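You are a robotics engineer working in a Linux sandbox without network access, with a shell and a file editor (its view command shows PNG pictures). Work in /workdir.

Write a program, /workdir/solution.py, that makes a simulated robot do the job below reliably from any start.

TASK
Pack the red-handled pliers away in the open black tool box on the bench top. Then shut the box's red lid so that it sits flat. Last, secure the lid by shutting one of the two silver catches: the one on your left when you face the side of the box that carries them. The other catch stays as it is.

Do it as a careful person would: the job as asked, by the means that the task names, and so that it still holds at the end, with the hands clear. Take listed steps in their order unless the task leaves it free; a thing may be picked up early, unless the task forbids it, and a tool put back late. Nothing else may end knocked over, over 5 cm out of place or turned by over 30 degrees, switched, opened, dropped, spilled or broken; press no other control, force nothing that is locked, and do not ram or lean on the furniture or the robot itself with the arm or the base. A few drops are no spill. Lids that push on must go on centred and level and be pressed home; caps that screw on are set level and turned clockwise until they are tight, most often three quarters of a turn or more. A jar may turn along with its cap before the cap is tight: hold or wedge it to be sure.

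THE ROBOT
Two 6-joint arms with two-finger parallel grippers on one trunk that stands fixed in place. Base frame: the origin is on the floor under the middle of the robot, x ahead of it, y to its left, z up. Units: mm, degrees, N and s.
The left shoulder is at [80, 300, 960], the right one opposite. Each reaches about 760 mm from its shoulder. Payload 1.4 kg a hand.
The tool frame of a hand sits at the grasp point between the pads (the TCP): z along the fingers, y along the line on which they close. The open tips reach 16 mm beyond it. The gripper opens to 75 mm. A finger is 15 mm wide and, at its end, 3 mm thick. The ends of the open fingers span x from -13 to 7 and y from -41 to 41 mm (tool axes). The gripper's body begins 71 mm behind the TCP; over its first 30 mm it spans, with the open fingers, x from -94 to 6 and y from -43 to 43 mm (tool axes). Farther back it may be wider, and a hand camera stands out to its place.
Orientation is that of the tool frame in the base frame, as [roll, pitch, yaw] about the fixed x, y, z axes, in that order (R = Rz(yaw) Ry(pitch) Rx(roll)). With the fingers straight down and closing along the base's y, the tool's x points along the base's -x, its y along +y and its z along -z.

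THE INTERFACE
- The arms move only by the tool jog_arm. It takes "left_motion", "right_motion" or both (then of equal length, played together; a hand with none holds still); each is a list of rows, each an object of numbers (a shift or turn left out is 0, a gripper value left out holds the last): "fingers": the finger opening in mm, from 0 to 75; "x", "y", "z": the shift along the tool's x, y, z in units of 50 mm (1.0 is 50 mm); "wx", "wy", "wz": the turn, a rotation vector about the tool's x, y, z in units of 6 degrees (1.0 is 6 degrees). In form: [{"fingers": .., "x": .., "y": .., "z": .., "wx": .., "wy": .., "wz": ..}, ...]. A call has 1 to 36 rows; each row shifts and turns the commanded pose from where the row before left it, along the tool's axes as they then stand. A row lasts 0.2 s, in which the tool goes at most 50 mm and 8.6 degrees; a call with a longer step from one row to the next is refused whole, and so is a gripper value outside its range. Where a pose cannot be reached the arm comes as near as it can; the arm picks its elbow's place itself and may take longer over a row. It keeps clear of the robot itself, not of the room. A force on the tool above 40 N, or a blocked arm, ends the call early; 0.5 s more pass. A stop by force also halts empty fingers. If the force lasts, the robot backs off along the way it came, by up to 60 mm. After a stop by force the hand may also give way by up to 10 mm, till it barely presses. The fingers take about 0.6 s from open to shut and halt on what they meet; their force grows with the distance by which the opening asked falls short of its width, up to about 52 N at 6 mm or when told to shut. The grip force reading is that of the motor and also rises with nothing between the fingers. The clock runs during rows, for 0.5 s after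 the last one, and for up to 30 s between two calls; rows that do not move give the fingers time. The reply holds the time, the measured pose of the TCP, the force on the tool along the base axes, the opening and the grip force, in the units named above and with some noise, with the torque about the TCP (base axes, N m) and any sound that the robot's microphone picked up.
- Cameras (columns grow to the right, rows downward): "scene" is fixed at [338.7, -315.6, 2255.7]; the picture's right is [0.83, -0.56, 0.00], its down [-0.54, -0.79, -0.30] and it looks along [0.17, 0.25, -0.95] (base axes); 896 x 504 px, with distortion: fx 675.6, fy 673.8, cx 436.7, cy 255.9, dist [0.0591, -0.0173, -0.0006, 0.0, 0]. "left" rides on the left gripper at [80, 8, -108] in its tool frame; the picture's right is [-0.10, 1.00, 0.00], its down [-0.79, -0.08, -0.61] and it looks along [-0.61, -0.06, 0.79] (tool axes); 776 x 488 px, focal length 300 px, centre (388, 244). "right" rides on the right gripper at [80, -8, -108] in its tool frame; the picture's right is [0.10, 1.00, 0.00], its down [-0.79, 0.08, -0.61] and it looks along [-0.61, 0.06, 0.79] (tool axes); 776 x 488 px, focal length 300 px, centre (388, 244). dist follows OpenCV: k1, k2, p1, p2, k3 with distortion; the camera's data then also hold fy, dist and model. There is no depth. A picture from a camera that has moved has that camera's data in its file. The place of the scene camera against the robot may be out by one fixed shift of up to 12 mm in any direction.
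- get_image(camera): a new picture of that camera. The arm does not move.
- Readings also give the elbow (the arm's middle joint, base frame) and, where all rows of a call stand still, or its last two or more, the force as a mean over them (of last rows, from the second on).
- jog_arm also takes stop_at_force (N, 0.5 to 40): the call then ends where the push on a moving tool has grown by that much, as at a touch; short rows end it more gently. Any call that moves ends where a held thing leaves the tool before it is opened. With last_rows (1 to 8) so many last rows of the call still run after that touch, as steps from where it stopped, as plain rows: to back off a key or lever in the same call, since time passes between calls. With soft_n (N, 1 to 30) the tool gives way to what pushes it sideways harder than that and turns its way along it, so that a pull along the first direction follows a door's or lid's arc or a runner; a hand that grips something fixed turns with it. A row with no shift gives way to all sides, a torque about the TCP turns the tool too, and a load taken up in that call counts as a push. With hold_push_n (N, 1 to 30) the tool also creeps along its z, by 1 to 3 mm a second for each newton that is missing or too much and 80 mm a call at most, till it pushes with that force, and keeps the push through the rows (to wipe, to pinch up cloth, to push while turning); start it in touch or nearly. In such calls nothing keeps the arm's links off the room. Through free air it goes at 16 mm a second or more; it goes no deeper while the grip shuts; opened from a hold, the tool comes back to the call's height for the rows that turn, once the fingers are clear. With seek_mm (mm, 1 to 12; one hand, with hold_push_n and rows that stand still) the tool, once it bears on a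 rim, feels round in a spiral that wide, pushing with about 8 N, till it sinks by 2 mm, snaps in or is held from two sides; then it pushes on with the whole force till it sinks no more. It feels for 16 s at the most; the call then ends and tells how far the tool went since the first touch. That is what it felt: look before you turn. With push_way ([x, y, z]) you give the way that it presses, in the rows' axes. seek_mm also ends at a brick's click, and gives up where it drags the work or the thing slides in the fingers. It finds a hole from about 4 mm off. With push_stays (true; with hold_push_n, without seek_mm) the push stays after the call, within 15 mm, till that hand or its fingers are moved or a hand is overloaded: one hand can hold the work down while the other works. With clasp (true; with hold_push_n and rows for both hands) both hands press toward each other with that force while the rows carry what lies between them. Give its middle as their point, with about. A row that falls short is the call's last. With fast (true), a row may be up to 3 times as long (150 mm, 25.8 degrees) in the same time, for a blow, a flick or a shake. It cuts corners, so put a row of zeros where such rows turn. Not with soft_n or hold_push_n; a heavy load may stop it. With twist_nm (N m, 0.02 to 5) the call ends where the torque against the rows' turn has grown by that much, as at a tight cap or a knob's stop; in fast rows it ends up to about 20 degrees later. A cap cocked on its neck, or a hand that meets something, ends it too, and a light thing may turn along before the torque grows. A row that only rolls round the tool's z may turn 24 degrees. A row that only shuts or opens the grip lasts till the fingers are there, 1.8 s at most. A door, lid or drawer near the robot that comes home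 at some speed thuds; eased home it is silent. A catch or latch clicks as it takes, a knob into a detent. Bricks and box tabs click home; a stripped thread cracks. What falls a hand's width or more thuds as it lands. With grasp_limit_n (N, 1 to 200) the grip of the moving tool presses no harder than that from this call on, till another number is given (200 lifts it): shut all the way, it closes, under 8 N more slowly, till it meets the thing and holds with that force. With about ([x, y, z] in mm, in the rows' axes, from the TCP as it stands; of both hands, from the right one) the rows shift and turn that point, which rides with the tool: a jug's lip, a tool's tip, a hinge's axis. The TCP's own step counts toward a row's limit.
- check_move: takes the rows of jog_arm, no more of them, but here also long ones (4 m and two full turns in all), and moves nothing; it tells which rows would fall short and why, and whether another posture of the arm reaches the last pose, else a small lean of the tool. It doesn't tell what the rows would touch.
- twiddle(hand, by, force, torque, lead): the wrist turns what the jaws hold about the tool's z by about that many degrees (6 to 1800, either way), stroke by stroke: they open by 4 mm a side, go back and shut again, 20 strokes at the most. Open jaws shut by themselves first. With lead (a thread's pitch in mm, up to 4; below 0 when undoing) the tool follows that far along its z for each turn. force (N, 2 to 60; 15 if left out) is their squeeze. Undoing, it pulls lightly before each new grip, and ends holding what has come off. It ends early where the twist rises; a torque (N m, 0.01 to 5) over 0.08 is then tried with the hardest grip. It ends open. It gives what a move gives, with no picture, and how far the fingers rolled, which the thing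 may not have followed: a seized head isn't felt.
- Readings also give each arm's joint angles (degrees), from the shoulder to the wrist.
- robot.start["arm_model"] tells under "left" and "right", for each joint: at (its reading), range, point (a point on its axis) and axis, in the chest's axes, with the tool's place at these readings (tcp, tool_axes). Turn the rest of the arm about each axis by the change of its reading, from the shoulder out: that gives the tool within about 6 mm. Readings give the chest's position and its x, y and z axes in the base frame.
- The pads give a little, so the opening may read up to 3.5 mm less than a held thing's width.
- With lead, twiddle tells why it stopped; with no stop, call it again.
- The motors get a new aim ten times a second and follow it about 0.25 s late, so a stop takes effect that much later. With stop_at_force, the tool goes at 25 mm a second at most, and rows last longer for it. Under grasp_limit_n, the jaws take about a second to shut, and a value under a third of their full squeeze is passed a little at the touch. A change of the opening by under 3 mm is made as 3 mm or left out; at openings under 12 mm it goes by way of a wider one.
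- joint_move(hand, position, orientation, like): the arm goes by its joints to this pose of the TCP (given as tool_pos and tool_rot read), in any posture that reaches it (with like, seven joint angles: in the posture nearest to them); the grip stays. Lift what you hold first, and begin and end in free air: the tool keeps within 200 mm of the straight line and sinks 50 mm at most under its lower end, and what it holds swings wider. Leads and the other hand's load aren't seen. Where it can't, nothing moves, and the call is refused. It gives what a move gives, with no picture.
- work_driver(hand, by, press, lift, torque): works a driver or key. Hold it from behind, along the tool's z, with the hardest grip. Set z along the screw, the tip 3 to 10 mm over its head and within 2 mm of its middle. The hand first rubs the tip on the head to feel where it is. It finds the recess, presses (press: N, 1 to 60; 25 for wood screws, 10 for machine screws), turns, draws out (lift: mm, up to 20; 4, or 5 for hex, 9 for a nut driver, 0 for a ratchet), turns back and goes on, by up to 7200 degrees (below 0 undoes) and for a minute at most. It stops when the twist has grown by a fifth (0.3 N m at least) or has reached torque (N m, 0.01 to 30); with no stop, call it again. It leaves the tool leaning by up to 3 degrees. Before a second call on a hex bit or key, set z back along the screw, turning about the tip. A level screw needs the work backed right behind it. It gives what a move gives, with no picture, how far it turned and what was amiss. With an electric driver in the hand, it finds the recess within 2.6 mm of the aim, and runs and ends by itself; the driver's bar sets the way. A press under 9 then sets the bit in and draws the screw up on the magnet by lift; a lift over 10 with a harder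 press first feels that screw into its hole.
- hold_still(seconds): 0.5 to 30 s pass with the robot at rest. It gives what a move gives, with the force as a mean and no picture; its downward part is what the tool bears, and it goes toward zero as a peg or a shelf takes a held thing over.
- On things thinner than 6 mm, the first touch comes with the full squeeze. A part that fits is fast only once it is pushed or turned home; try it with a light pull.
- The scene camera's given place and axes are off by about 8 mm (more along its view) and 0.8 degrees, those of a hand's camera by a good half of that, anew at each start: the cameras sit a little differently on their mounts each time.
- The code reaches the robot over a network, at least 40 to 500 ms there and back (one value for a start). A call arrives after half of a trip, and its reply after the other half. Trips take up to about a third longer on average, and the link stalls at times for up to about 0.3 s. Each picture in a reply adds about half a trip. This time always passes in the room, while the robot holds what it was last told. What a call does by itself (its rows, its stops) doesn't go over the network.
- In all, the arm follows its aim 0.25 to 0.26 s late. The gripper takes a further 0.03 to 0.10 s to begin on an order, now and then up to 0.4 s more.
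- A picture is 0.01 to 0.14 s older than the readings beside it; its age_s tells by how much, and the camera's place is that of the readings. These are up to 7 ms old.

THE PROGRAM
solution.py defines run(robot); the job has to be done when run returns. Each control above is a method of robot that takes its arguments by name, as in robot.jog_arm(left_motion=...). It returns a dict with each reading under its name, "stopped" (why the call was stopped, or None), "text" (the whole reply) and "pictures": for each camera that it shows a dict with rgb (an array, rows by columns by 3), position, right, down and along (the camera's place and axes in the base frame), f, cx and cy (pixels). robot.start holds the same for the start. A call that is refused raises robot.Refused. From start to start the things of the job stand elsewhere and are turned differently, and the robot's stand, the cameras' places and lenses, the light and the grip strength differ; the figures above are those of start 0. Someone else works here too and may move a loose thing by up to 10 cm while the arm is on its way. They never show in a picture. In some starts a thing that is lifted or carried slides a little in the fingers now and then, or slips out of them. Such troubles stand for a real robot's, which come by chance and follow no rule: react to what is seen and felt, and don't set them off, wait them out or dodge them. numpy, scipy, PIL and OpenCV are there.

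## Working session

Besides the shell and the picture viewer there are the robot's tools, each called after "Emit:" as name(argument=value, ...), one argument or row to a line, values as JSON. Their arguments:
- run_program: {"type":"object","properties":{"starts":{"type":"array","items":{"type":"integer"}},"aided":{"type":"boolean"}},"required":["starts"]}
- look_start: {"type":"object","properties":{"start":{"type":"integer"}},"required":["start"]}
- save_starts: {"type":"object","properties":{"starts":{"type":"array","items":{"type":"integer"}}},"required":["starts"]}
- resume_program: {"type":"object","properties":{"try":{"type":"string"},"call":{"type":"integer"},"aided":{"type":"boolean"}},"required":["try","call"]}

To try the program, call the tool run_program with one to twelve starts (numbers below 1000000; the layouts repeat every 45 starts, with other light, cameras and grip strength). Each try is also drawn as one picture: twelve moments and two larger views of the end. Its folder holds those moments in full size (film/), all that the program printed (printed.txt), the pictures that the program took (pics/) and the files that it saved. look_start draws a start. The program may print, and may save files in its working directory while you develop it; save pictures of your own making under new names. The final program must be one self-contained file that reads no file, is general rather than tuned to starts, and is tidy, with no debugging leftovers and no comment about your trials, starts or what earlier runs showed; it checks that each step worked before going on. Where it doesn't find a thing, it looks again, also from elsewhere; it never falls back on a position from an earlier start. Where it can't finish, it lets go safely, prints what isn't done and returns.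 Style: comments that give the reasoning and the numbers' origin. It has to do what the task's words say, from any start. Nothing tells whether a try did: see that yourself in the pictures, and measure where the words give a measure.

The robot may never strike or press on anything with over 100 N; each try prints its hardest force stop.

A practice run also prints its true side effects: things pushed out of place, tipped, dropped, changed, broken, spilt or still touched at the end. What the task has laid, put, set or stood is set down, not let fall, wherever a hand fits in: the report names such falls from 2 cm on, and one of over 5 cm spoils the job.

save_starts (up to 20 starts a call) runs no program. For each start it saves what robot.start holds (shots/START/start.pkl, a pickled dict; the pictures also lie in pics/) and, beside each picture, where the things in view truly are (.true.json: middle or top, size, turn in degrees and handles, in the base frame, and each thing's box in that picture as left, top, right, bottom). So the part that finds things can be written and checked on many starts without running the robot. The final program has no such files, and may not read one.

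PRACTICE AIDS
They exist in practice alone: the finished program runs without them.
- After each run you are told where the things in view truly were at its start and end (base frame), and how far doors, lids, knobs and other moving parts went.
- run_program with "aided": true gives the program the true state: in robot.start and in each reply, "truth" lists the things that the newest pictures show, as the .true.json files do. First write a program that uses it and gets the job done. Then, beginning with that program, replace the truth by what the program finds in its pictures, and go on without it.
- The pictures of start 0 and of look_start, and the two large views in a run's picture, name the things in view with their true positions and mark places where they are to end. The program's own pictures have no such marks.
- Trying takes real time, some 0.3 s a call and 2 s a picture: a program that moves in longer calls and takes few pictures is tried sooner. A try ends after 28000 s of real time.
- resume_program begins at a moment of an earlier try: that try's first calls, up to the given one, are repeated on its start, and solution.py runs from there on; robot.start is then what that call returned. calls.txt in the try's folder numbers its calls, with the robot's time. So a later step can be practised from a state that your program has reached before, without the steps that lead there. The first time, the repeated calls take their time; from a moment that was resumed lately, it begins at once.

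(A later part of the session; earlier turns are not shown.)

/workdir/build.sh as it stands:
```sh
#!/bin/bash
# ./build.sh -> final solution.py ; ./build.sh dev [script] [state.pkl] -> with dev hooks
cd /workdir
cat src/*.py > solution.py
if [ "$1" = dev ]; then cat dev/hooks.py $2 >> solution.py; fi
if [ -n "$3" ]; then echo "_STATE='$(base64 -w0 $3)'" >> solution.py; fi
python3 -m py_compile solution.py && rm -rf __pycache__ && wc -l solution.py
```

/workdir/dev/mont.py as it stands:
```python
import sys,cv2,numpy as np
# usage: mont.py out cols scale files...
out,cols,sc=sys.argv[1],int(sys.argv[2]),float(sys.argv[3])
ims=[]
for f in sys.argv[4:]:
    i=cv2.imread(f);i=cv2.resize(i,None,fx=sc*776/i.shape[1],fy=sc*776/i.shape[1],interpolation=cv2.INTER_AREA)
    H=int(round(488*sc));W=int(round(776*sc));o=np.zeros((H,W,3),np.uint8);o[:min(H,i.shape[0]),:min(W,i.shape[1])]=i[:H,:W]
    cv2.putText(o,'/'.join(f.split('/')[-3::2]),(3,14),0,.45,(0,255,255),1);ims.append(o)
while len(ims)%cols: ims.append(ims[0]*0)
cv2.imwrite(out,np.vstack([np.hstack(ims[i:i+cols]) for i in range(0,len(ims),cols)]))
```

```bash
cd /workdir; cat src/1_geom.py; cat inbox.sh lg.sh ev.sh; cat dev/probe.py
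```

```text
"""Pack the red-handled pliers in the tool box, shut its lid and shut its left catch.

1. The scene camera finds the box roughly. Each hand's camera then views it from several sides,
   which tells how far that soft arm truly is from where its motors read it.
2. The right hand picks up the pliers, after swinging them round if it cannot close across them as they lie.
   It lays them on the box's floor, or passes them to the left hand where only that one reaches.
3. The left hand takes the lid by its near end and leads it down.
4. The left hand braces the box from behind while the right fingertips raise the catch and press it home.

Each step checks its result by sight, by the grip's width or by the catch's click, and is taken up again if it failed.
"""
import contextlib
import itertools

import cv2
import numpy as np
from scipy import ndimage
from scipy.spatial.transform import Rotation


class Trouble(Exception):
    """A step cannot be finished; the text says what is wrong."""


# ---------------------------------------------------------------- geometry
# Poses are 4 x 4 matrices in mm, angles are degrees. All of these helpers take
# stacks of values, so that a planner can judge thousands of poses at once.

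def shift(x=0.0, y=0.0, z=0.0):
    xyz = np.stack(np.broadcast_arrays(x, y, z), -1)
    pose = np.tile(np.eye(4), xyz.shape[:-1] + (1, 1))
    pose[..., :3, 3] = xyz
    return pose


def turn(axis, degrees):
    angle = np.radians(degrees)
    j, k = {'x': (1, 2), 'y': (2, 0), 'z': (0, 1)}[axis]
    pose = np.tile(np.eye(4), np.shape(angle) + (1, 1))
    pose[..., j, j] = pose[..., k, k] = np.cos(angle)
    pose[..., k, j], pose[..., j, k] = np.sin(angle), -np.sin(angle)
    return pose


def displacement(d):
    """The pose for six numbers: a shift and a rotation vector."""
    d = np.asarray(d, float)
    pose = shift(d[..., 0], d[..., 1], d[..., 2])
    rotation = Rotation.from_rotvec(d[..., 3:].reshape(-1, 3), degrees=True)
    pose[..., :3, :3] = rotation.as_matrix().reshape(d.shape[:-1] + (3, 3))
    return pose


def difference(a, b):
    """The displacement that leads from pose a to pose b, in a's axes."""
    step = inverse(a) @ b
    return np.concatenate([step[..., :3, 3], Rotation.from_matrix(step[..., :3, :3]).as_rotvec(degrees=True)], -1)


def inverse(pose):
    return np.linalg.inv(pose)


def carry(pose, points):
    """Points (n x 3) of a frame, as seen from outside that frame."""
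    return np.asarray(points) @ np.swapaxes(pose[..., :3, :3], -1, -2) + pose[..., None, :3, 3]


def length(v):
    return np.linalg.norm(v, axis=-1)


def unit(v):
    return v / (length(v)[..., None] + 1e-9)


def least(*values):
    return np.min(np.broadcast_arrays(*values), axis=0)


def slopes(function, x, step=0.05):
    """Numerical derivatives of a function, one for each entry of x, in the last axis."""
    base = function(x)
    return np.stack([(function(x + e) - base) / step for e in np.eye(len(x)) * step], -1)


def maximise(score, low, high, count=250, rounds=10):
    """Search a box of parameters: sample it, then resample ever closer round the best."""
    rng = np.random.default_rng(0)
    low, high = np.array(low, float), np.array(high, float)
    x = np.vstack([(low + high) / 2, rng.uniform(low, high, (count * 5, len(low)))])
    value = np.concatenate([score(part) for part in np.array_split(x, 5)])
    for i in range(rounds):
        best = np.argsort(-value)[:16]
        spread = 0.12 * 0.7 ** i * (high - low) * rng.normal(size=(count, len(low)))
        new = np.clip(x[rng.choice(best, count)] + spread, low, high)
        x, value = np.vstack([x[best], new]), np.concatenate([value[best], score(new)])
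    return x[value.argmax()], value.max()


# ---------------------------------------------------------------- the arms
# Link lengths and joint ranges are those of robot.start["arm_model"], without
# its idle third entry. The left arm is the mirror image of the right one.

SIDE = {'left': 1, 'right': -1}
OTHER = {'left': 'right', 'right': 'left'}
JOINT_LOW = np.array([-148, -88, 2, -88, 2, -118.0])
JOINT_HIGH = np.array([173, 118, 175, 88, 178, 118.0])
UPPER_ARM, FOREARM, FOREARM_ANGLE = 264.0, np.hypot(245, 60), np.degrees(np.arctan2(60, 245))
WRIST_TO_TCP = shift(44, 0, 166.3)
STIFFNESS = np.array([80, 80, 80, 10, 10, 10.0])    # N m/rad, from the joints' give under a known push
OPEN = 75.0
DOWN = turn('y', 180)                               # fingers down, camera toward the robot
TIP, TIP_RADIUS = shift(z=11), 5.0                  # the shut fingers' end, taken as a ball
WRIST_BALLS = np.array([(-58, 0, 0, 34), (-80, 0, 0, 34), (0, 0, -74, 42), (-40, 0, -45, 28)], float)
# The forearm ends in a bracket of 76 x 60 mm, whose corners stand out by 48.
FOREARM_BALLS = np.array([(-25 - 44 * i, 0, 0, radius) for i, radius in enumerate((48, 46, 38, 36, 36, 36))], float)
# Which of an arm's balls count, where part of the hand is meant to touch something.
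BEYOND_TIPS, BEYOND_FINGERS = np.r_[6:15, 21:57], np.r_[30:57]


def joint_room(q):
    """A degree counts as 3 mm; 3 degrees are kept for the joints' unknown offsets."""
    return 3 * (np.minimum(q - JOINT_LOW, JOINT_HIGH - q).min(-1) - 3)


class Arm:
    """The motion and the bulk of one arm, whose shoulder stands so many mm off its nominal place."""

    def __init__(self, hand, off=(0, 0, 0)):
        self.side = SIDE[hand]
        self.shoulder = shift(*np.add((60, 300 * self.side, 960), off))

    def links(self, q):
        """The frames of the forearm's end, the wrist and the tool for joint angles q."""
        q, s = np.moveaxis(np.asarray(q, float), -1, 0), -self.side
        forearm = (self.shoulder @ turn('z', s * q[0]) @ shift(x=20) @ turn('y', q[1])
                   @ shift(z=UPPER_ARM) @ turn('y', q[2] - 90) @ shift(245, 0, 60))
        wrist = forearm @ turn('y', q[3] + 90) @ shift(z=74)
        return forearm, wrist, wrist @ turn('x', s * (q[4] - 90)) @ turn('z', s * q[5]) @ WRIST_TO_TCP

    def tool(self, q):
        return self.links(q)[2]

    def reach(self, tool):
        """Joint angles for a tool pose, and the room left to the arm's limits (about mm; below 0: none)."""
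        s = -self.side
        wrist = inverse(self.shoulder) @ tool @ inverse(WRIST_TO_TCP)
        heading = np.degrees(np.arctan2(wrist[..., 1, 3], wrist[..., 0, 3]))
        wrist = turn('z', -heading) @ wrist
        pitch = np.arctan2(wrist[..., 0, 2], wrist[..., 2, 2])
        rest = turn('y', -np.degrees(pitch)) @ wrist
        ahead, up = wrist[..., 0, 3] - 20 - 74 * np.sin(pitch), wrist[..., 2, 3] - 74 * np.cos(pitch)
        span = np.hypot(ahead, up)
        bend = np.arccos(np.clip((span ** 2 - UPPER_ARM ** 2 - FOREARM ** 2) / (2 * UPPER_ARM * FOREARM), -1, 1))
        q2 = np.degrees(np.arctan2(ahead, up) - np.arctan2(FOREARM * np.sin(bend), UPPER_ARM + FOREARM * np.cos(bend)))
        q3 = np.degrees(bend) + FOREARM_ANGLE
        q4 = (np.degrees(pitch) - q2 - q3 + 180) % 360 - 180
        q5 = 90 + s * np.degrees(np.arctan2(-rest[..., 1, 2], rest[..., 2, 2]))
        q6 = s * np.degrees(np.arctan2(-rest[..., 0, 1], rest[..., 0, 0]))
        q = np.stack([s * heading, q2, q3, q4, q5, q6], -1)
        # In the last 2.5 mm of stretch (11 degrees of bend) the elbow's friction alone reads as a force of 40 N.
        return q, least(4 * (UPPER_ARM + FOREARM - 2.5 - span), joint_room(q))

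    def joints(self, tool):
        return self.reach(tool)[0]

    def bearing(self, place):
        """The heading from the shoulder to a place."""
        return np.degrees(np.arctan2(place[..., 1] - self.shoulder[1, 3], place[..., 0] - self.shoulder[0, 3]))

    def give(self, q, force):
        """How far beyond q the soft joints must be aimed for the TCP to push with this force."""
        here, there = self.tool(q)[..., None, :3, 3], self.tool(q[..., None, :] + 0.05 * np.eye(6))[..., :3, 3]
        return np.degrees((there - here) @ force / (1000 * np.radians(0.05)) / STIFFNESS)

    def parts(self, q, opening):
        """The arm as convex groups of balls, (centres, radii) for each, from its data sheet and its side views."""
        sections = [(13, -6, 4, 4), (0, -10, 4, 6), (-15, -22, 3, 9),
                    (-30, -40, 1, 13), (-45, -60, -2, 18), (-60, -76, -6, 24)]
        fingers = [[(x, side * (opening + thick) / 2, z, thick / 2)
                    for z, back, front, thick in sections for x in np.linspace(back, front, 2 if z > -20 else 3)]
                   for side in (-1, 1)]
        rail = [(x, y, -80, 14) for x in (-80, -44, -8) for y in (-36, 0, 36)]
        motors = [(-44, 0, z, 32) for z in (-112, -145, -178)] + [(-82, 0, -100, 16)]
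        camera = [(86, 8 * self.side, -116, 18)] + [(x, 6 * self.side, -115, 7) for x in (10, 35, 58)]
        forearm, wrist, tool = self.links(q)
        groups = [(tool, np.array(part, float)) for part in fingers + [rail, motors, camera]]
        groups += [(wrist, WRIST_BALLS), (forearm, FOREARM_BALLS)]
        return [(carry(frame, part[:, :3]), part[:, 3]) for frame, part in groups]

    def balls(self, q, opening, load=None):
        """All balls of the arm, and after them those of the pliers if it holds them in the pose load."""
        centres, radii = zip(*self.parts(q, opening), *([] if load is None else [pliers_balls(self.tool(q) @ load)]))
        return np.concatenate(centres, -2), np.concatenate(radii)

    def blocks(self, q):
        """The arm as an obstacle to the other one."""
        forearm, wrist, tool = self.links(q)
        return [(tool, (-30, -45, -30), (8, 45, 16)), (tool, (-94, -62, -100), (8, 62, -30)),
                (tool, (-76, -32, -210), (-12, 32, -100)), (tool, (0, -26, -134), (104, 26, -98)),
                (wrist, (-114, -40, -116), (42, 40, 34)), (forearm, (-290, -40, -60), (40, 40, 40))]


# ---------------------------------------------------------------- the things
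# Sizes were measured in calibrated pictures. The box's frame has its origin on the
# bench under its middle, x along the box away from the robot and y toward the hinge.

BENCH, BENCH_EDGE = 860.0, 530.0                    # its top, and the farthest that its front edge lies
BOX_FLOOR, RIM, LID_TOP = 3.0, 123.0, 178.0
HINGE, LID_OPEN = (106.0, RIM), 105.0
# The catches are on the -y side. Facing that side one looks along +y, with -x on one's left.
LEFT_CATCH, RIGHT_CATCH, CATCH_OPEN = -112.0, 112.0, 90.0


def lid_frame(angle):
    """Carries points of the shut lid to where they are at this opening angle."""
    return shift(0, *HINGE) @ turn('x', -angle) @ inverse(shift(0, *HINGE))


def catch_frame(x, angle):
    """Origin on the pivot; the plate runs 70 mm along z, with its outer face at y = -15."""
    return shift(x, -108, 91) @ turn('x', angle)


# The pliers' frame has x toward the head, y across the handles, and its origin at their middle.
PLIERS_HEIGHT = 8.0                                 # of that origin, when they lie flat
PIVOT, PLIERS_CENTRE = 46.0, 10.0                   # the x of the rivet, and of their centre of mass
PLIERS_WEIGHT = np.array([0, 0, 2.0])               # N, going by the arm's sag
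PLIERS_BALLS = np.array([(x, side * y, 0, 7) for side in (-1, 1) for x, y in
                         ((-80, 20), (-58, 21), (-36, 20), (-14, 19), (8, 15), (34, 6), (56, 5), (79, 1))], float)


def spread_out(points, spread):
    """Where points of the shut pliers are when the handles stand open by this angle."""
    x, y = points[:, 0] - PIVOT, points[:, 1]
    angle = np.radians(np.asarray(spread)[..., None] / 2) * np.sign(x * y)
    cos, sin = np.cos(angle), np.sin(angle)
    return np.stack(np.broadcast_arrays(PIVOT + x * cos - y * sin, x * sin + y * cos, points[:, 2]), -1)


def pliers_balls(pose, spread=0.0):
    return carry(pose, spread_out(PLIERS_BALLS[:, :3], spread)), PLIERS_BALLS[:, 3]


def pliers_width(x, spread=0.0):
    shut = np.interp(x, [-86, -40, -10, 12, 32, 70, 86], [53, 54, 50, 44, 24, 24, 13])
    return shut + np.abs(x - PIVOT) * np.radians(spread)


# ---------------------------------------------------------------- clearance
# An obstacle is a block: (frame, low corner, high corner).

def block_distance(points, frame, low, high):
    low, high = np.array(low, np.float32), np.array(high, np.float32)
    local = carry(inverse(frame).astype(np.float32), points)
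    x, y, z = (np.abs(local[..., i] - (low[i] + high[i]) / 2) - (high[i] - low[i]) / 2 for i in range(3))
    outside = np.sqrt(np.maximum(x, 0) ** 2 + np.maximum(y, 0) ** 2 + np.maximum(z, 0) ** 2)
    return outside + np.minimum(np.maximum(np.maximum(x, y), z), 0)


def clearance(balls, blocks, which=slice(None)):
    centres, radii = balls[0][..., which, :].astype(np.float32), balls[1][which]
    return least(*[(block_distance(centres, *block) - radii).min(-1) for block in blocks])


def gap(balls, others):
    a, b = balls[0].astype(np.float32), others[0].astype(np.float32)
    square = (a * a).sum(-1)[..., None] + (b * b).sum(-1)[..., None, :] - 2 * a @ np.swapaxes(b, -1, -2)
    return (np.sqrt(np.maximum(square, 0)) - (balls[1][:, None] + others[1]).astype(np.float32)).min((-1, -2))


def bench_block(layer=0):
    return [(np.eye(4), (470, -1200, 700), (1300, 1200, BENCH + layer))]


def room_blocks(box):
    """The robot's trunk and mast, and room kept free for what else stands on the bench."""
    base = np.eye(4)
    return [(base, (-150, -450, 0), (150, 450, 890)), (base, (-150, -60, 0), (40, 60, 2000)),
            (base, (870, -1200, BENCH), (1300, 1200, 1120)), (base, (380, 590, BENCH), (900, 1200, 1010)),
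            (base, (470, -1200, BENCH), (900, -680, 1120)), (box, (-260, 104, 0), (400, 600, 62))]


def body_blocks(box, wall=4):
    """The near end, the far end, the front and the back, each so thick from its inner face outward."""
    x, y = 196 + wall, 100 + wall
    return [(box, (-x, -y, 0), (-196, y, RIM)), (box, (196, -y, 0), (x, y, RIM)),
            (box, (-x, -y, 0), (x, -100, RIM)), (box, (-x, 100, 0), (x, y, RIM))]


def solid_box(box):
    return [(box, (-200, -104, 0), (200, 104, RIM))]


def lid_block(box, angle):
    return [(box @ lid_frame(angle), (-200, -104, RIM), (200, 104, LID_TOP))]


def lid_fittings(box, angle):
    """The carry bar, and the keepers and lip on the lid's free edge."""
    frame = box @ lid_frame(angle)
    return [(frame, (-76, -8, LID_TOP), (76, 8, 220)), (frame, (-132, -120, RIM), (132, -104, RIM + 16))]


def catch_block(box, x, angle=CATCH_OPEN):
    return [(box @ catch_frame(x, angle), (-18, -15, 0), (18, 1, 70))]
#!/bin/bash
# inbox.sh 072 : montage of the picture that shows the pliers in the box, and of the last film frames
cd /workdir
f=""; g=""
for r in runs/$1_*; do [ -d $r/pics ] || continue; f="$f $(ls $r/pics/*.png | tail -${2:-8} | head -1)"; g="$g $(ls $r/film/*.png | tail -1)"; done
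echo $f | tr ' ' '\n'
python3 dev/mont.py pics/inbox_$1.png 4 0.6 $f
python3 dev/mont.py pics/ends_$1.png 4 0.55 $g
#!/bin/bash
# lg.sh run [width] : a whole log, compact
grep -v "KEPT\|settle 0x" /workdir/runs/$1/dbg.txt | sed -e 's/dq \[[^]]*\]//' -e 's/array//g' -e 's/np.float64//' -e 's/  */ /g' -e 's/, (\[[^]]*\]))/)/' -e 's/tcp-in-box //' -e 's/ x lid=105.0 catch=90.0//' -e 's/\.0\([],) ]\)/\1/g' -e 's/; the commanded pose is now the measured one//' | cut -c1-${2:-120}
#!/bin/bash
# ev.sh 037 : events of all starts of a run
for r in /workdir/runs/$1_*; do echo "== $(basename $r): $(grep -h "^==" $r/dbg.txt | awk '{printf "%s ", $2}' | sed -e 's/take_lid lower_lid/LID/g' -e 's/shut_catch hold_box raise_catch press_catch/CATCH/g')"; grep -h "TROUBLE\|STOP/TEXT" $r/dbg.txt | grep -v "None \['heard: \(thud\|click\)'\]" | sed -e 's/; the commanded pose is now the measured one//' -e 's/STOP.TEXT//' | cut -c1-${2:-170} | head -${3:-8}; grep -h " pliers " $r/dbg.txt | tail -1 | cut -c1-120; done
def run(robot):
    print('\n'.join(l for l in robot.start['text'].split('\n') if not any(k in l for k in ('moment','chest','grip_force','elbow','stops so far'))))
    robot.get_image(camera='scene')
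```

```bash
cd /workdir; ./inbox.sh 089; sed -n 40,110p runs/089_start3022/calls.txt | cut -c1-200; ls runs/089_start3022 runs/089_start3022/pics; ./build.sh dev
```

```text
runs/089_start2047/pics/094_left.png
runs/089_start2051/pics/112_right.png
runs/089_start2055/pics/086_left.png
runs/089_start2059/pics/094_left.png
runs/089_start2065/pics/232_right.png
runs/089_start2066/pics/104_left.png
runs/089_start2067/pics/071_right.png
runs/089_start2068/pics/079_right.png
runs/089_start3022/pics/120_right.png
runs/089_start3026/pics/104_left.png
runs/089_start3031/pics/067_right.png
runs/089_start3034/pics/109_left.png
40 109.4 s jog_arm
41 111.2 s jog_arm
42 113.7 s jog_arm
43 115.5 s jog_arm
44 117.0 s jog_arm
45 119.9 s jog_arm
46 122.8 s jog_arm
47 127.6 s jog_arm
48 133.8 s jog_arm
49 134.1 s get_image
50 141.3 s jog_arm
51 144.7 s jog_arm
52 146.9 s jog_arm
53 152.6 s jog_arm
54 152.8 s get_image
55 154.6 s get_image
56 157.4 s jog_arm
57 157.6 s get_image
58 159.5 s get_image
59 162.2 s jog_arm
60 162.4 s get_image
61 164.2 s get_image
62 170.0 s jog_arm
63 170.9 s joint_move
64 174.9 s jog_arm
65 175.8 s joint_move
66 179.2 s jog_arm
67 179.4 s get_image
68 182.1 s jog_arm
69 183.0 s joint_move
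70 185.4 s jog_arm
71 186.3 s joint_move
72 187.9 s jog_arm
73 190.4 s jog_arm
74 197.6 s jog_arm
75 197.8 s get_image
76 206.6 s jog_arm
77 208.8 s jog_arm
78 214.6 s jog_arm
79 214.8 s get_image
80 216.7 s get_image
81 223.1 s jog_arm
82 223.3 s get_image
83 226.2 s jog_arm
84 227.2 s joint_move
85 229.3 s jog_arm
86 230.3 s joint_move
87 231.8 s jog_arm
88 234.4 s jog_arm
89 241.1 s jog_arm
90 241.4 s get_image
91 250.3 s jog_arm
92 252.2 s jog_arm
93 257.9 s jog_arm
94 258.1 s get_image
95 260.0 s get_image
96 266.0 s jog_arm
97 267.0 s joint_move
98 268.7 s jog_arm
99 269.7 s joint_move
100 271.4 s jog_arm
101 273.0 s jog_arm
102 275.5 s jog_arm
103 276.5 s joint_move
104 283.6 s jog_arm
105 283.9 s get_image
106 292.8 s jog_arm
107 294.9 s jog_arm
108 300.4 s jog_arm
109 300.6 s get_image
110 302.8 s get_image
runs/089_start3022:
calls.txt
film
film.png
pics
printed.txt
solution.py

runs/089_start3022/pics:
000_left.json
000_left.png
000_right.json
000_right.png
000_scene.json
000_scene.png
001_scene.json
001_scene.png
005_scene.json
005_scene.png
010_left.json
010_left.png
012_left.json
012_left.png
015_left.json
015_left.png
021_right.json
021_right.png
024_right.json
024_right.png
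026_right.json
026_right.png
029_scene.json
029_scene.png
032_right.json
032_right.png
044_right.json
044_right.png
048_right.json
048_right.png
065_right.json
065_right.png
072_right.json
072_right.png
073_left.json
073_left.png
075_right.json
075_right.png
076_left.json
076_left.png
079_right.json
079_right.png
080_left.json
080_left.png
087_left.json
087_left.png
097_scene.json
097_scene.png
102_right.json
102_right.png
103_left.json
103_left.png
106_left.json
106_left.png
115_scene.json
115_scene.png
120_right.json
120_right.png
121_left.json
121_left.png
132_scene.json
132_scene.png
137_right.json
137_right.png
138_left.json
138_left.png
150_scene.json
150_scene.png
152_right.json
152_right.png
153_right.json
153_right.png
2045 solution.py
```

Emit:
run_program(
  starts=[3022,3067,3112],
  aided=true,
)

```text
start 3022: the program ran to its end; ended at 420 s after 173 calls; force stops 0; side effects: none; picture: runs/093_start3022/film.png
truly, at the start (base frame, mm): pliers middle [759.0, -294.0, 868.0], turned 150.0 degrees; tool box top [717.0, 66.0, 863.0], turned -9.0 degrees; tool box lid middle [746.0, 239.0, 1078.0], turned to 105.0 degrees (shut 0.0, open 105.0); tool box left catch middle [583.0, -57.0, 939.0], turned to 90.0 degrees (shut 0.0, open 90.0); rubber mallet middle [600.0, 400.0, 889.0], turned -80.0 degrees; oily hose clamp middle [630.0, -526.0, 866.0], turned 0.0 degrees; tool box middle [717.0, 66.0, 921.0], turned -9.0 degrees; oily hose clamp middle [630.0, -656.0, 866.0], turned 0.0 degrees
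truly, at the end (base frame, mm): tool box lid middle [717.0, 61.0, 1026.0], turned to -0.0 degrees (shut 0.0, open 105.0); tool box left catch middle [588.0, -35.0, 986.0], turned to 0.0 degrees (shut 0.0, open 90.0); rubber mallet middle [600.0, 400.0, 889.0], turned -80.0 degrees; oily hose clamp middle [630.0, -526.0, 866.0], turned 0.0 degrees
truly, parts that move: tool box lid turns from 0 (shut) to 105 (open) degrees: 105 at the start, -0 to 105 on the way, -0 at the end; tool box left catch turns from 0 (shut) to 90 (open) degrees: 90 at the start, 0 to 90 on the way, 0 at the end; tool box right catch turns from 0 (shut) to 90 (open) degrees: 90 at the start, 90 to 90 on the way, 90 at the end; ultrasonic bath timer knob turns from 0 (shut) to 270 (open) degrees: 0 at the start, 0 to 0 on the way, 0 at the end
trouble: the right hand does not get to its place

start 3067: the program ran to its end; ended at 552 s after 232 calls; force stops 0; side effects: none; picture: runs/093_start3067/film.png
truly, at the start (base frame, mm): pliers middle [759.0, -294.0, 868.0], turned 150.0 degrees; tool box top [717.0, 66.0, 863.0], turned -9.0 degrees; tool box lid middle [746.0, 239.0, 1078.0], turned to 105.0 degrees (shut 0.0, open 105.0); tool box left catch middle [583.0, -57.0, 939.0], turned to 90.0 degrees (shut 0.0, open 90.0); rubber mallet middle [600.0, 400.0, 889.0], turned -80.0 degrees; oily hose clamp middle [630.0, -526.0, 866.0], turned 0.0 degrees; tool box middle [717.0, 66.0, 921.0], turned -9.0 degrees; oily hose clamp middle [630.0, -656.0, 866.0], turned 0.0 degrees
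truly, at the end (base frame, mm): tool box lid middle [716.0, 62.0, 1026.0], turned to -0.0 degrees (shut 0.0, open 105.0); tool box left catch middle [587.0, -34.0, 986.0], turned to 0.0 degrees (shut 0.0, open 90.0); rubber mallet middle [600.0, 400.0, 889.0], turned -80.0 degrees; oily hose clamp middle [630.0, -526.0, 866.0], turned 0.0 degrees
truly, parts that move: tool box lid turns from 0 (shut) to 105 (open) degrees: 105 at the start, -0 to 105 on the way, -0 at the end; tool box left catch turns from 0 (shut) to 90 (open) degrees: 90 at the start, -0 to 90 on the way, 0 at the end; tool box right catch turns from 0 (shut) to 90 (open) degrees: 90 at the start, 90 to 90 on the way, 90 at the end; vice screw bar turns from 0 (shut) to 200 (open) degrees: -0 at the start, -0 to -0 on the way, -0 at the end

start 3112: the program ran to its end; ended at 407 s after 160 calls; force stops 0; side effects: none; picture: runs/093_start3112/film.png
truly, at the start (base frame, mm): pliers middle [759.0, -294.0, 868.0], turned 150.0 degrees; tool box top [717.0, 66.0, 863.0], turned -9.0 degrees; tool box lid middle [746.0, 239.0, 1078.0], turned to 105.0 degrees (shut 0.0, open 105.0); tool box left catch middle [583.0, -57.0, 939.0], turned to 90.0 degrees (shut 0.0, open 90.0); rubber mallet middle [600.0, 400.0, 889.0], turned -80.0 degrees; oily hose clamp middle [630.0, -526.0, 866.0], turned 0.0 degrees; tool box middle [717.0, 66.0, 921.0], turned -9.0 degrees; oily hose clamp middle [630.0, -656.0, 866.0], turned 0.0 degrees
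truly, at the end (base frame, mm): tool box lid middle [716.0, 62.0, 1026.0], turned to -0.0 degrees (shut 0.0, open 105.0); tool box left catch middle [587.0, -35.0, 986.0], turned to 0.0 degrees (shut 0.0, open 90.0); rubber mallet middle [600.0, 400.0, 889.0], turned -80.0 degrees; oily hose clamp middle [630.0, -526.0, 866.0], turned 0.0 degrees
truly, parts that move: tool box lid turns from 0 (shut) to 105 (open) degrees: 105 at the start, -0 to 105 on the way, -0 at the end; tool box left catch turns from 0 (shut) to 90 (open) degrees: 90 at the start, -0 to 90 on the way, 0 at the end; vice jaw slides from 0 (shut) to 80 (open) mm: -0 at the start, -0 to -0 on the way, -0 at the end; vice screw bar turns from 0 (shut) to 200 (open) degrees: -0 at the start, -0 to -0 on the way, -0 at the end; tool box right catch turns from 0 (shut) to 90 (open) degrees: 90 at the start, 90 to 90 on the way, 90 at the end; ultrasonic bath timer knob turns from 0 (shut) to 270 (open) degrees: 0 at the start, 0 to 0 on the way, 0 at the end; ultrasonic bath power button slides from 0 (shut) to 2 (open) mm: -0 at the start, -0 to -0 on the way, -0 at the end
```

View /workdir/pics/inbox_089.png

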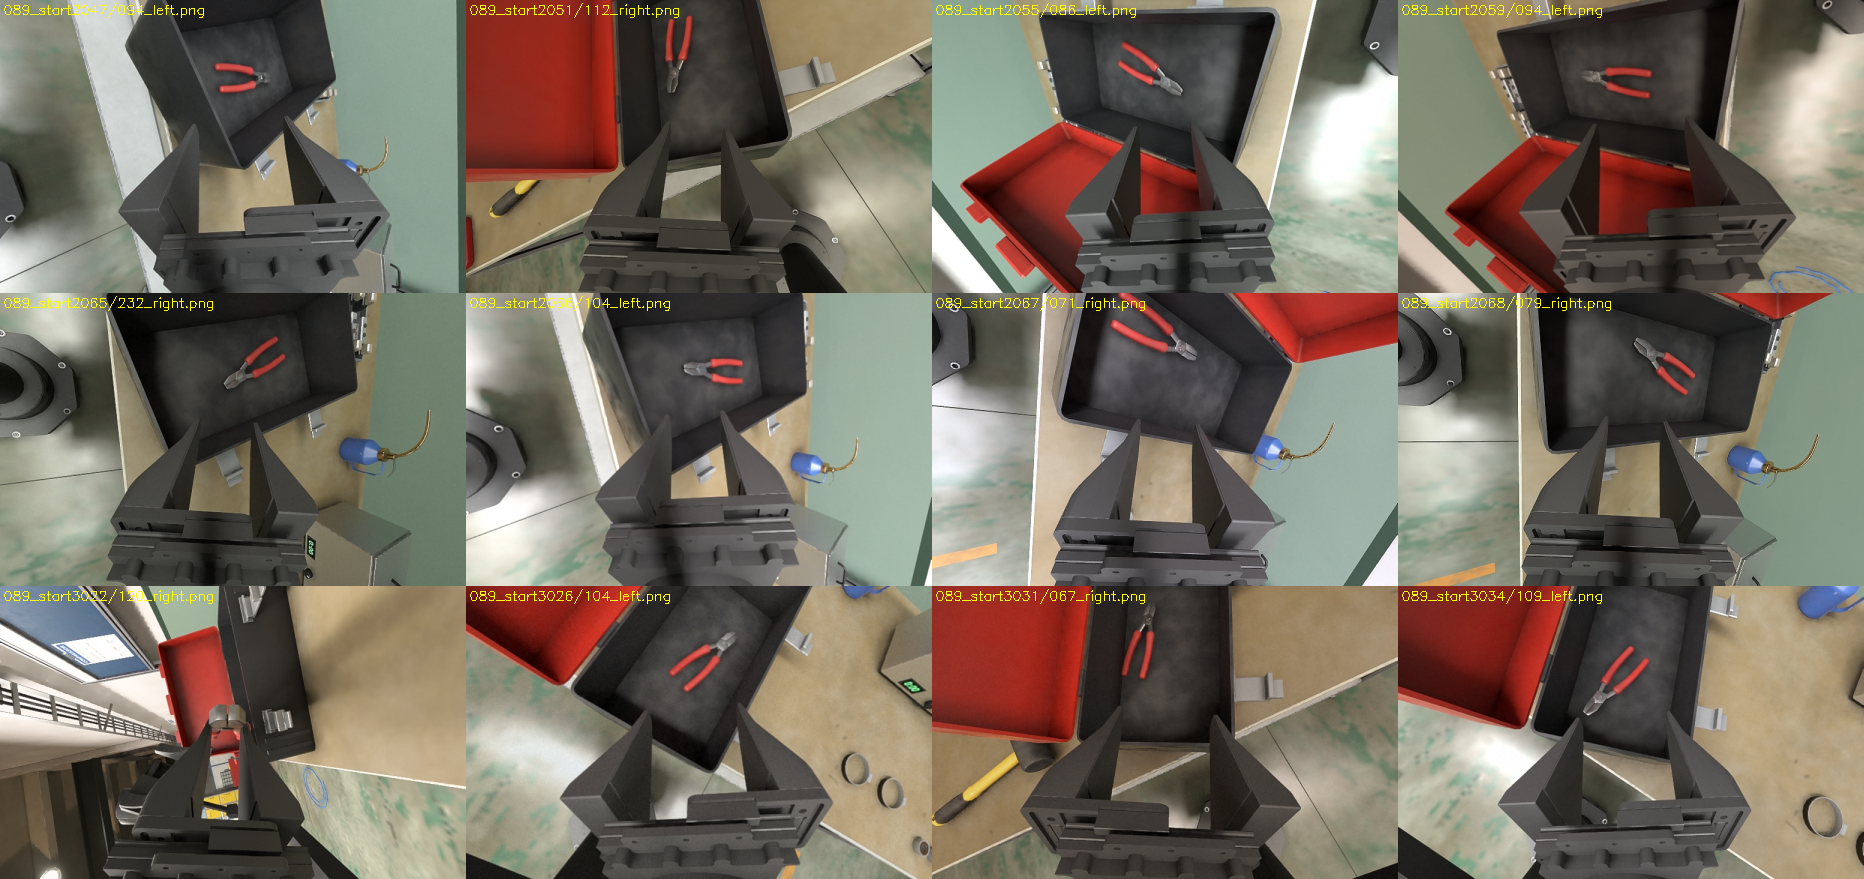

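```bash
cd /workdir; ./lg.sh 093_start3022 190 | sed -n 20,140p
```

```text
 #19 t=48 r to [ 519.5 -157.5 1155. ] err [ 1. 0.9 -2. ] F [2.2, 0.3, 1.5] w 75 
 #20 look right True (96, 115) tries 1 box [730.4 68.5 -8.7] moved [ 2.2 1. -0.4] [ 0.5 -0.2 -0.1 -1.8 0.9 -0.2] [ 8.9 -0.7 0.9]
 mount right True 70 72 [ 3.6 -5. 4.1 0.2 0.2 0.1]
 #21 t=58 r to [ 270. -340. 1010.] err [0.1 0.5 1. ] F [2.5, 0.4, 1.8] w 75 
 #22 look scene True (122, 196) tries 1 box [730.9 70.3 -8.8] moved [ 1.5 -1. 0. ]
 #22 pliers True (86, 92) tries 8 [ 771. -300.8 149.9] 0 [([759, -294, 868], 150)]
 #23 t=65 r to [ 674. -271.7 1000.6] err [-0.1 0.1 5.5] F [-0.3, -0.2, 0.9] w 75 
 #24 look right False (19, 24) tries 1 box [730.7 70.2 -8.8] moved [0. 0. 0.] [ 0.5 -0.2 -0.1 -2.2 0.9 0.2] [ 5.4 -2.1 0.8]
 #24 pliers True (87, 92) tries 1 [ 771.3 -297.7 150.5] 0 [([759, -294, 868], 150)]
== nudge #24 [-1 36 1 0 40] [ 0. 48. -65.]
 #25 grip right (0,) {} -> 0 37.1
 #26 t=72 r to [ 733.9 -255.8 909.1] err [0.2 1.8 2.5] F [-4.4, 0.5, 0.6] w 0 
 #27 settle 1x err [0.6 0.4 0.7]
 #28 t=76 r to [ 745.8 -255.5 872.4] err [ 0. -0.2 3.8] F [-7.2, 0.2, 1.3] w 0 
 #29 t=78 r to [ 745.8 -255.6 876.2] err [ 0. 0.3 -0.9] F [-1.2, -0.1, 3.7] w 0 ('push', [0, 0, -2])
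 #30 t=81 r to [ 721.6 -299.1 875.3] err [ 4.3 14.3 -0.7] F [7.7, 3.7, 1.9] w 0 ('push', [-1, -2, -2])
 #31 t=84 r to [ 725.9 -284.8 874.6] err [0.8 2. 1. ] F [1.8, 0.2, -0.1] w 0 
 #32 t=86 r to [ 714.6 -283.9 912. ] err [-0.3 -0.4 -8.2] F [6.8, 0.5, -1] w 0 
 #33 truth pliers@[754, -295, 868]/175.0/1 ol box@[717, 66, 921]/-9.0/0
 #34 t=91 r to [ 669.3 -281.5 982.6] err [-1.2 2.3 -2.7] F [-2.9, -0.7, -0.5] w 0 
 #35 look right False (21, 23) tries 1 box [730.7 70.3 -8.8] moved [0. 0. 0.] [ 0.5 -0.1 -0.1 -2.2 0.9 0.2] [ 4.9 -2.4 0.8]
 #35 pliers True (80, 92) tries 1 [ 771.3 -303.6 175.6] 0 [([754, -295, 868], 175)]
== nudge #35 [ -1 8 1 -25 95] [ 0. 48. -90.]
 #36 grip right (0,) {} -> 0 37.7
 #37 t=98 r to [ 746.1 -266.8 909.1] err [-1.5 0.4 1. ] F [-4, -0.9, 0.6] w 0 
 #38 t=100 r to [ 757.9 -266.9 872.4] err [0.8 0.5 7.1] F [-3.4, -0.8, 1.4] w 0 
 #39 t=103 r to [ 758.7 -266.4 879.4] err [-2.6 -0. -6.6] F [-8.7, -0.2, 2.6] w 0 ('push', [0, 0, -2])
 #40 t=107 r to [ 715.7 -362.2 872.8] err [ 3.3 21.3 -0.7] F [4.5, 3.2, 3] w 0 ('push', [-1, -2, -2])
 #41 t=110 r to [ 719.1 -340.9 872.1] err [0.8 0.8 0.9] F [-3.3, -0.7, -0.5] w 0 
 #42 t=112 r to [ 707.9 -341. 909.4] err [-0.3 1.3 -7.2] F [5.6, -0.3, -1.7] w 0 
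 #43 truth pliers@[753, -327, 868]/-158.0/1 ol box@[717, 66, 921]/-9.0/0
 #44 t=116 r to [ 657.5 -335.4 975.5] err [-2.6 0. 0.5] F [-2, -1.3, 0.6] w 0 
 #45 look right False (0, 0) tries 1 box [729.8 68.5 -8.9] moved [0. 0. 0.] [ 0.3 -0.1 -0.1 -2.2 1. 0.3] [ 3.1 -3.1 0.7]
 #45 pliers True (75, 89) tries 1 [ 758.5 -342.2 -157.6] 0 [([753, -327, 868], -158)]
== pick_up #45 [ 49. 180. 43. 10.]
 #46 grip right ((50),) {} -> 49.8 0.1
 #47 t=124 r to [ 695. -365.1 910.7] err [-0.7 -0.8 -0.3] F [-13.9, 2.5, -1.5] w 49.8 
 #48 look right True (31, 32) tries 1 box [728.4 64.9 -9.2] moved [-0.5 1.7 1.7] [ 0.1 -0.1 -0.1 -2. 0.8 0.5] [-0.5 -4.6 1.4]
 #48 pliers True (73, 92) tries 17 [ 771.8 -346. -158.1] 1 [([753, -327, 868], -158)]
 #49 t=129 r to [ 705.8 -368.2 910. ] err [-0.2 0.5 3.4] F [1.2, -0.5, 0.7] w 49.8 
 #51 settle 2x err [-16.1 1.3 -48. ]
 #52 fix_aim right True
 #53 t=136 r to [ 705.8 -368.2 910. ] err [ 7.3 0.5 29.4] F [-5.2, 1.8, 2] w 49.8 
 #54 fix_aim right True
TROUBLE pack_pliers the right hand does not get to its place
 #55 t=138 r to [ 709.2 -367.5 923. ] err [1.2 0.1 1.7] F [1.6, -0.5, -0.1] w 49.8 
 #56 t=141 r to [ 674.1 -374.2 958. ] err [ -2.5 0.5 -14.3] F [-6.4, 0.9, -4.6] w 49.8 
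 #57 t=145 r to [ 270. -340. 1010.] err [-1.6 -1.2 -0. ] F [1.9, 0.8, 2.4] w 49.8 
 #58 look scene True (122, 196) tries 1 box [730.1 62.5 -9.3] moved [ 1. -0.5 0. ]
 #59 t=155 r to [ 667.7 -299.9 994.1] err [-1. 1.2 1.2] F [-6.9, -2.6, -1.5] w 49.8 
 #60 look right False (0, 0) tries 1 box [730.1 62.5 -9.3] moved [0. 0. 0.] [-0.1 -0.2 -0.1 -2.1 0.9 0.6] [ 1.3 -6.5 1.7]
 #60 pliers True (76, 92) tries 1 [ 770.7 -343.5 -157.8] 0 [([753, -327, 868], -158)]
== nudge #60 [ 1 36 1 0 40] [ 0. 48. -65.]
 #61 grip right (0,) {} -> 0 41.5
 #62 t=162 r to [ 728. -381.4 909.1] err [1.2 0.5 3. ] F [-7.7, 1.5, -0.4] w 0 
 #66 settle 4x err [ 1.9 0.2 -0.3]
 #67 t=171 r to [ 739.8 -382.4 872.4] err [ 1.4 -1.2 4.8] F [-9.2, 0.3, 0.3] w 0 
 #68 t=173 r to [ 741.2 -383.5 877.2] err [-0.2 -1. -1.8] F [-3, 1.1, 3.4] w 0 ('push', [0, 0, -2])
 #69 t=176 r to [ 721.4 -335.6 875.4] err [ 2.6 -9.5 -0.3] F [6.5, -3, 2] w 0 ('push', [-1, 2, -2])
 #70 t=179 r to [ 724. -345. 875.1] err [ 0.4 -1.6 1.5] F [-3.3, -0.4, -0.9] w 0 
 #71 t=181 r to [ 712.4 -345. 913.1] err [ 0. 0.2 -9.1] F [5.5, -0.3, -1.5] w 0 
 #72 truth pliers@[757, -317, 868]/157.0/1 ol box@[717, 66, 921]/-9.0/0
 #73 t=189 r to [ 674.3 -354.4 983.3] err [ 0.4 -0.4 0.6] F [-2.4, 0.6, 0.2] w 0 
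 #74 look right False (0, 0) tries 1 box [730.1 62.5 -9.3] moved [0. 0. 0.] [-0.1 -0.2 -0.1 -2.1 1. 0.6] [ 1.4 -6.9 1.8]
 #74 pliers True (83, 92) tries 1 [ 764.5 -332.4 -203. ] 0 [([757, -317, 868], 157)]
== pick_up #74 [ 49. 180. 43. -10.]
 #75 grip right ((50.005450099212354),) {} -> 50.4 0.0
 #76 t=197 r to [ 701.2 -308.8 910.7] err [1.4 1.2 6.1] F [-2.7, -0.9, 1.7] w 50.4 
 #77 look right False (17, 23) tries 1 box [729.8 63.5 -9.3] moved [0. 0. 0.] [-0. -0.2 -0.1 -2.1 0.8 0.4] [ 1.6 -6.1 1.8]
 #77 pliers True (69, 92) tries 17 [ 765. -332.9 -203. ] 0 [([757, -317, 868], 157)]
 #78 t=203 r to [ 701.8 -309.2 910.7] err [ 0.5 -0.9 -0.1] F [-1, 0.6, 0.7] w 50.4 
 #79 t=205 r to [ 712.6 -311.6 873.1] err [0.3 0.2 8.9] F [-7.8, 0.1, 0.8] w 50.4 
 #80 t=207 r to [ 712.9 -311.4 882.1] err [ 1.4 0.2 -0.6] F [-5, 0.6, 1.4] w 50.1 ('push', [0, 0, -2])
 #81 grip right (0,) {} -> 24.1 54.3
 #82 t=211 r to [ 701.8 -309.2 910.7] err [ -3.3 0.4 -14.2] F [2.3, 0.2, -3.4] w 24.1 
 #83 truth pliers@[742, -316, 880]/156.0/3 ol box@[717, 66, 921]/-9.0/0
 plan_landing right -8.9 points 1 steep 14 tilt [58, 58]
== hand_over #83 180 
 #84 grip left (75,) {} -> 75 0.0
 #85 t=220 r to [ 531.8 -166.5 1089.3] err [ 1.8 -1.5 -6.6] F [5.3, 0.4, -3.6] w 24.1 
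 #86 t=227 l to [ 564.2 -46.9 1088. ] err [-0.9 -0.2 0.9] F [-2.8, 1.1, 1.2] w 75 
 #87 see_swing right False best 18 31 as is 19 30 moved [ 0. 0. 0. 0. 0. -0.]
 #88 see_load True 63 84 [63, 62, 62] moved [ 0.6 -0.5 -0.4 0. 0.1 -1.9] pliers at [ 586.5 -163.2 1067.8]
 #89 truth pliers@[577, -146, 1072]/-179.0/87 ol box@[717, 66, 921]/-9.0/0
 #90 t=238 l to [ 576.1 -111.8 1078.4] err [-1.2 1.5 2.8] F [-5.7, 3.3, -1.9] w 75 
 #91 see_load True 61 92 [61] moved [-1.2 -0.6 -1.2 0.7 -1.2 1.6] pliers at [ 588.3 -160.8 1068.2]
 #92 truth pliers@[577, -147, 1072]/-179.0/87 ol box@[717, 66, 921]/-9.0/0
 #93 t=241 l to [ 597.2 -136.2 1068.4] err [0.7 0.6 2.4] F [-7.2, 4.5, -1.5] w 75 
 #94 t=243 l to [ 617.9 -162.7 1058.7] err [0.1 0.5 2.6] F [-8.2, 5.7, -1.7] w 75 
 #95 grip left (0,) {} -> 53.2 53.6
 #96 t=247 l to [ 618.3 -162.5 1060.2] err [0.4 0.5 3.4] F [7.8, -5.3, 0.1] w 53.2 
 #97 t=249 r to [ 533. -167.1 1085.7] err [ 0.4 -0.5 -0.8] F [1.6, 0.4, 0.2] w 24.1 
 #98 grip right (75,) {} -> 75 0.1
 #99 t=254 r to [ 491.9 -210.4 1091.5] err [ 1.3 0.9 -0.2] F [3.8, 0.7, -0.4] w 75 
 #100 t=259 r to [ 270. -340. 1010.] err [-1.7 4. 0.6] F [-0.9, 2.1, -1.7] w 75 
 #101 truth pliers@[577, -148, 1075]/-179.0/87 ol box@[717, 66, 921]/-9.0/0
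 plan_landing left 22 points 1 steep 9 tilt [51, 51]
== lay_down #101 left 
 plan_landing left 22 points 1 steep 9 tilt [51, 51]
 #102 t=267 l to [ 692.5 56.4 1109.9] err [-1. 0.9 1.6] F [4.7, -2.3, 2.4] w 53.2 
 #103 see_swing left False best 22 59 as is 25 61 moved [ 0. 0. 0. -0. 0. -0.]
 #104 look left False (28, 64) tries 1 box [730.1 63.2 -9.3] moved [0. 0. 0.] [-0. 0.1 -0.1 1.3 -0.9 2.6] [16.1 -0.1 0.2]
 #105 look scene True (113, 182) tries 1 box [729.8 63.2 -9.3] moved [ 0.3 -0.1 0. ]
 #106 t=271 l to [ 692.3 56.3 1109.9] err [-1.1 -0.4 1.4] F [-8.6, 3.1, -5.1] w 53.2 
 #107 t=274 l to [ 701.7 56.7 1068.3] err [-0.7 -0.1 3.7] F [-12.7, 5, -7.1] w 53.2 
 #108 t=276 l to [ 708.4 58.2 1026.2] err [-1.2 -0.8 4.3] F [-7.1, 2.1, -4.4] w 53.2 
 #109 t=278 l to [712.4 60.9 983.8] err [ 0.2 -0.5 3.1] F [-8.7, 3, -3.7] w 53.2 
 #110 t=280 l to [713.7 64.8 941.2] err [ 1.4 -0.9 7.7] F [7.9, -4.6, -0.8] w 53.2 
 #111 t=282 l to [712.2 69.7 898.8] err [ 2.5 -2.3 6.1] F [-1.8, 0.1, -0.5] w 53.2 
 #112 t=284 l to [711.2 71.5 885.3] err [ 2.8 -2.2 6. ] F [4.2, -2.4, 1.2] w 53.2 
 #113 t=287 l to [714. 69.3 891.4] err [-1. -0.3 -2.2] F [-8.1, 2.3, 2.6] w 53.2 ('push', [0, 0, -4])
 #114 grip left (0, 2) {} -> 53.8 5.5
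 #115 t=290 l to [711.2 71.5 885.3] err [ 2.1 -1.9 4.1] F [-2, -0.8, 3.2] w 53.8 ('push', [0, 0, -3])
 #116 grip left (71.2,) {} -> 71.7 0.0
 #117 t=298 l to [ 692.3 56.3 1109.9] err [ 2.8 -1.1 -8.9] F [3.2, -0.8, 0] w 71.7 
 #118 truth pliers@[668, 84, 872]/152.0/179 ol box@[717, 66, 921]/-9.0/0
 #119 t=303 l to [ 552.9 52.6 1084. ] err [ 0.6 0.9 -6.2] F [3, -3.3, 1.2] w 71.7 
 #120 look left True (67, 87) tries 1 box [730.5 62.9 -9.2] moved [-5.3 1.7 -0.3] [ 0. 0. -0.1 1.9 -0.9 2.6] [13.3 0.9 0.7]
 #121 t=308 l to [ 434.1 157.1 1153.7] err [ 0.4 1.2 -3.8] F [1.9, -1.4, 1.9] w 71.7 
 #122 look left True (151, 184) tries 1 box [726.2 65.3 -8.4] moved [6. 2.8 1.8] [-0.1 0.1 -0.1 1.9 -0.7 2.1] [13.3 0.4 2.5]
 #123 fit_lid True 105 [(68, 146), (70, 183), (42, 152), (151, 184)] [726.1 65.5 -8.5]
```

```bash
cd /workdir; ./ev.sh 093
```

```text
== 093_start3022: nudge nudge pick_up nudge pick_up hand_over lay_down LID CATCH 
TROUBLE pack_pliers the right hand does not get to its place
   #167 ['left']  stopped in row 5 (left hand): the held thing left the tool []
 #91 see_load True 61 92 [61] moved [-1.2 -0.6 -1.2  0.7 -1.2  1.6] pliers at [ 588.3 -160.8 1068.2]
== 093_start3067: nudge nudge nudge nudge nudge nudge nudge nudge nudge nudge pick_up hand_over lay_down LID CATCH 
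   #226 ['left']  stopped in row 6 (left hand): the held thing left the tool []
 #155 see_load True 62 92 [62] moved [-0.6 -1.1 -1.5 -0.1 -1.9 -1.7] pliers at [ 593.6 -182.8 1087.7]
== 093_start3112: nudge nudge nudge nudge pick_up hand_over lay_down LID CATCH 
   #154 ['left']  stopped in row 5 (left hand): the held thing left the tool []
 #83 see_load True 71 92 [71] moved [-1.   1.1 -2.7 -0.9 -2.1 -0.2] pliers at [ 614.2 -238.8 1046.5]
```

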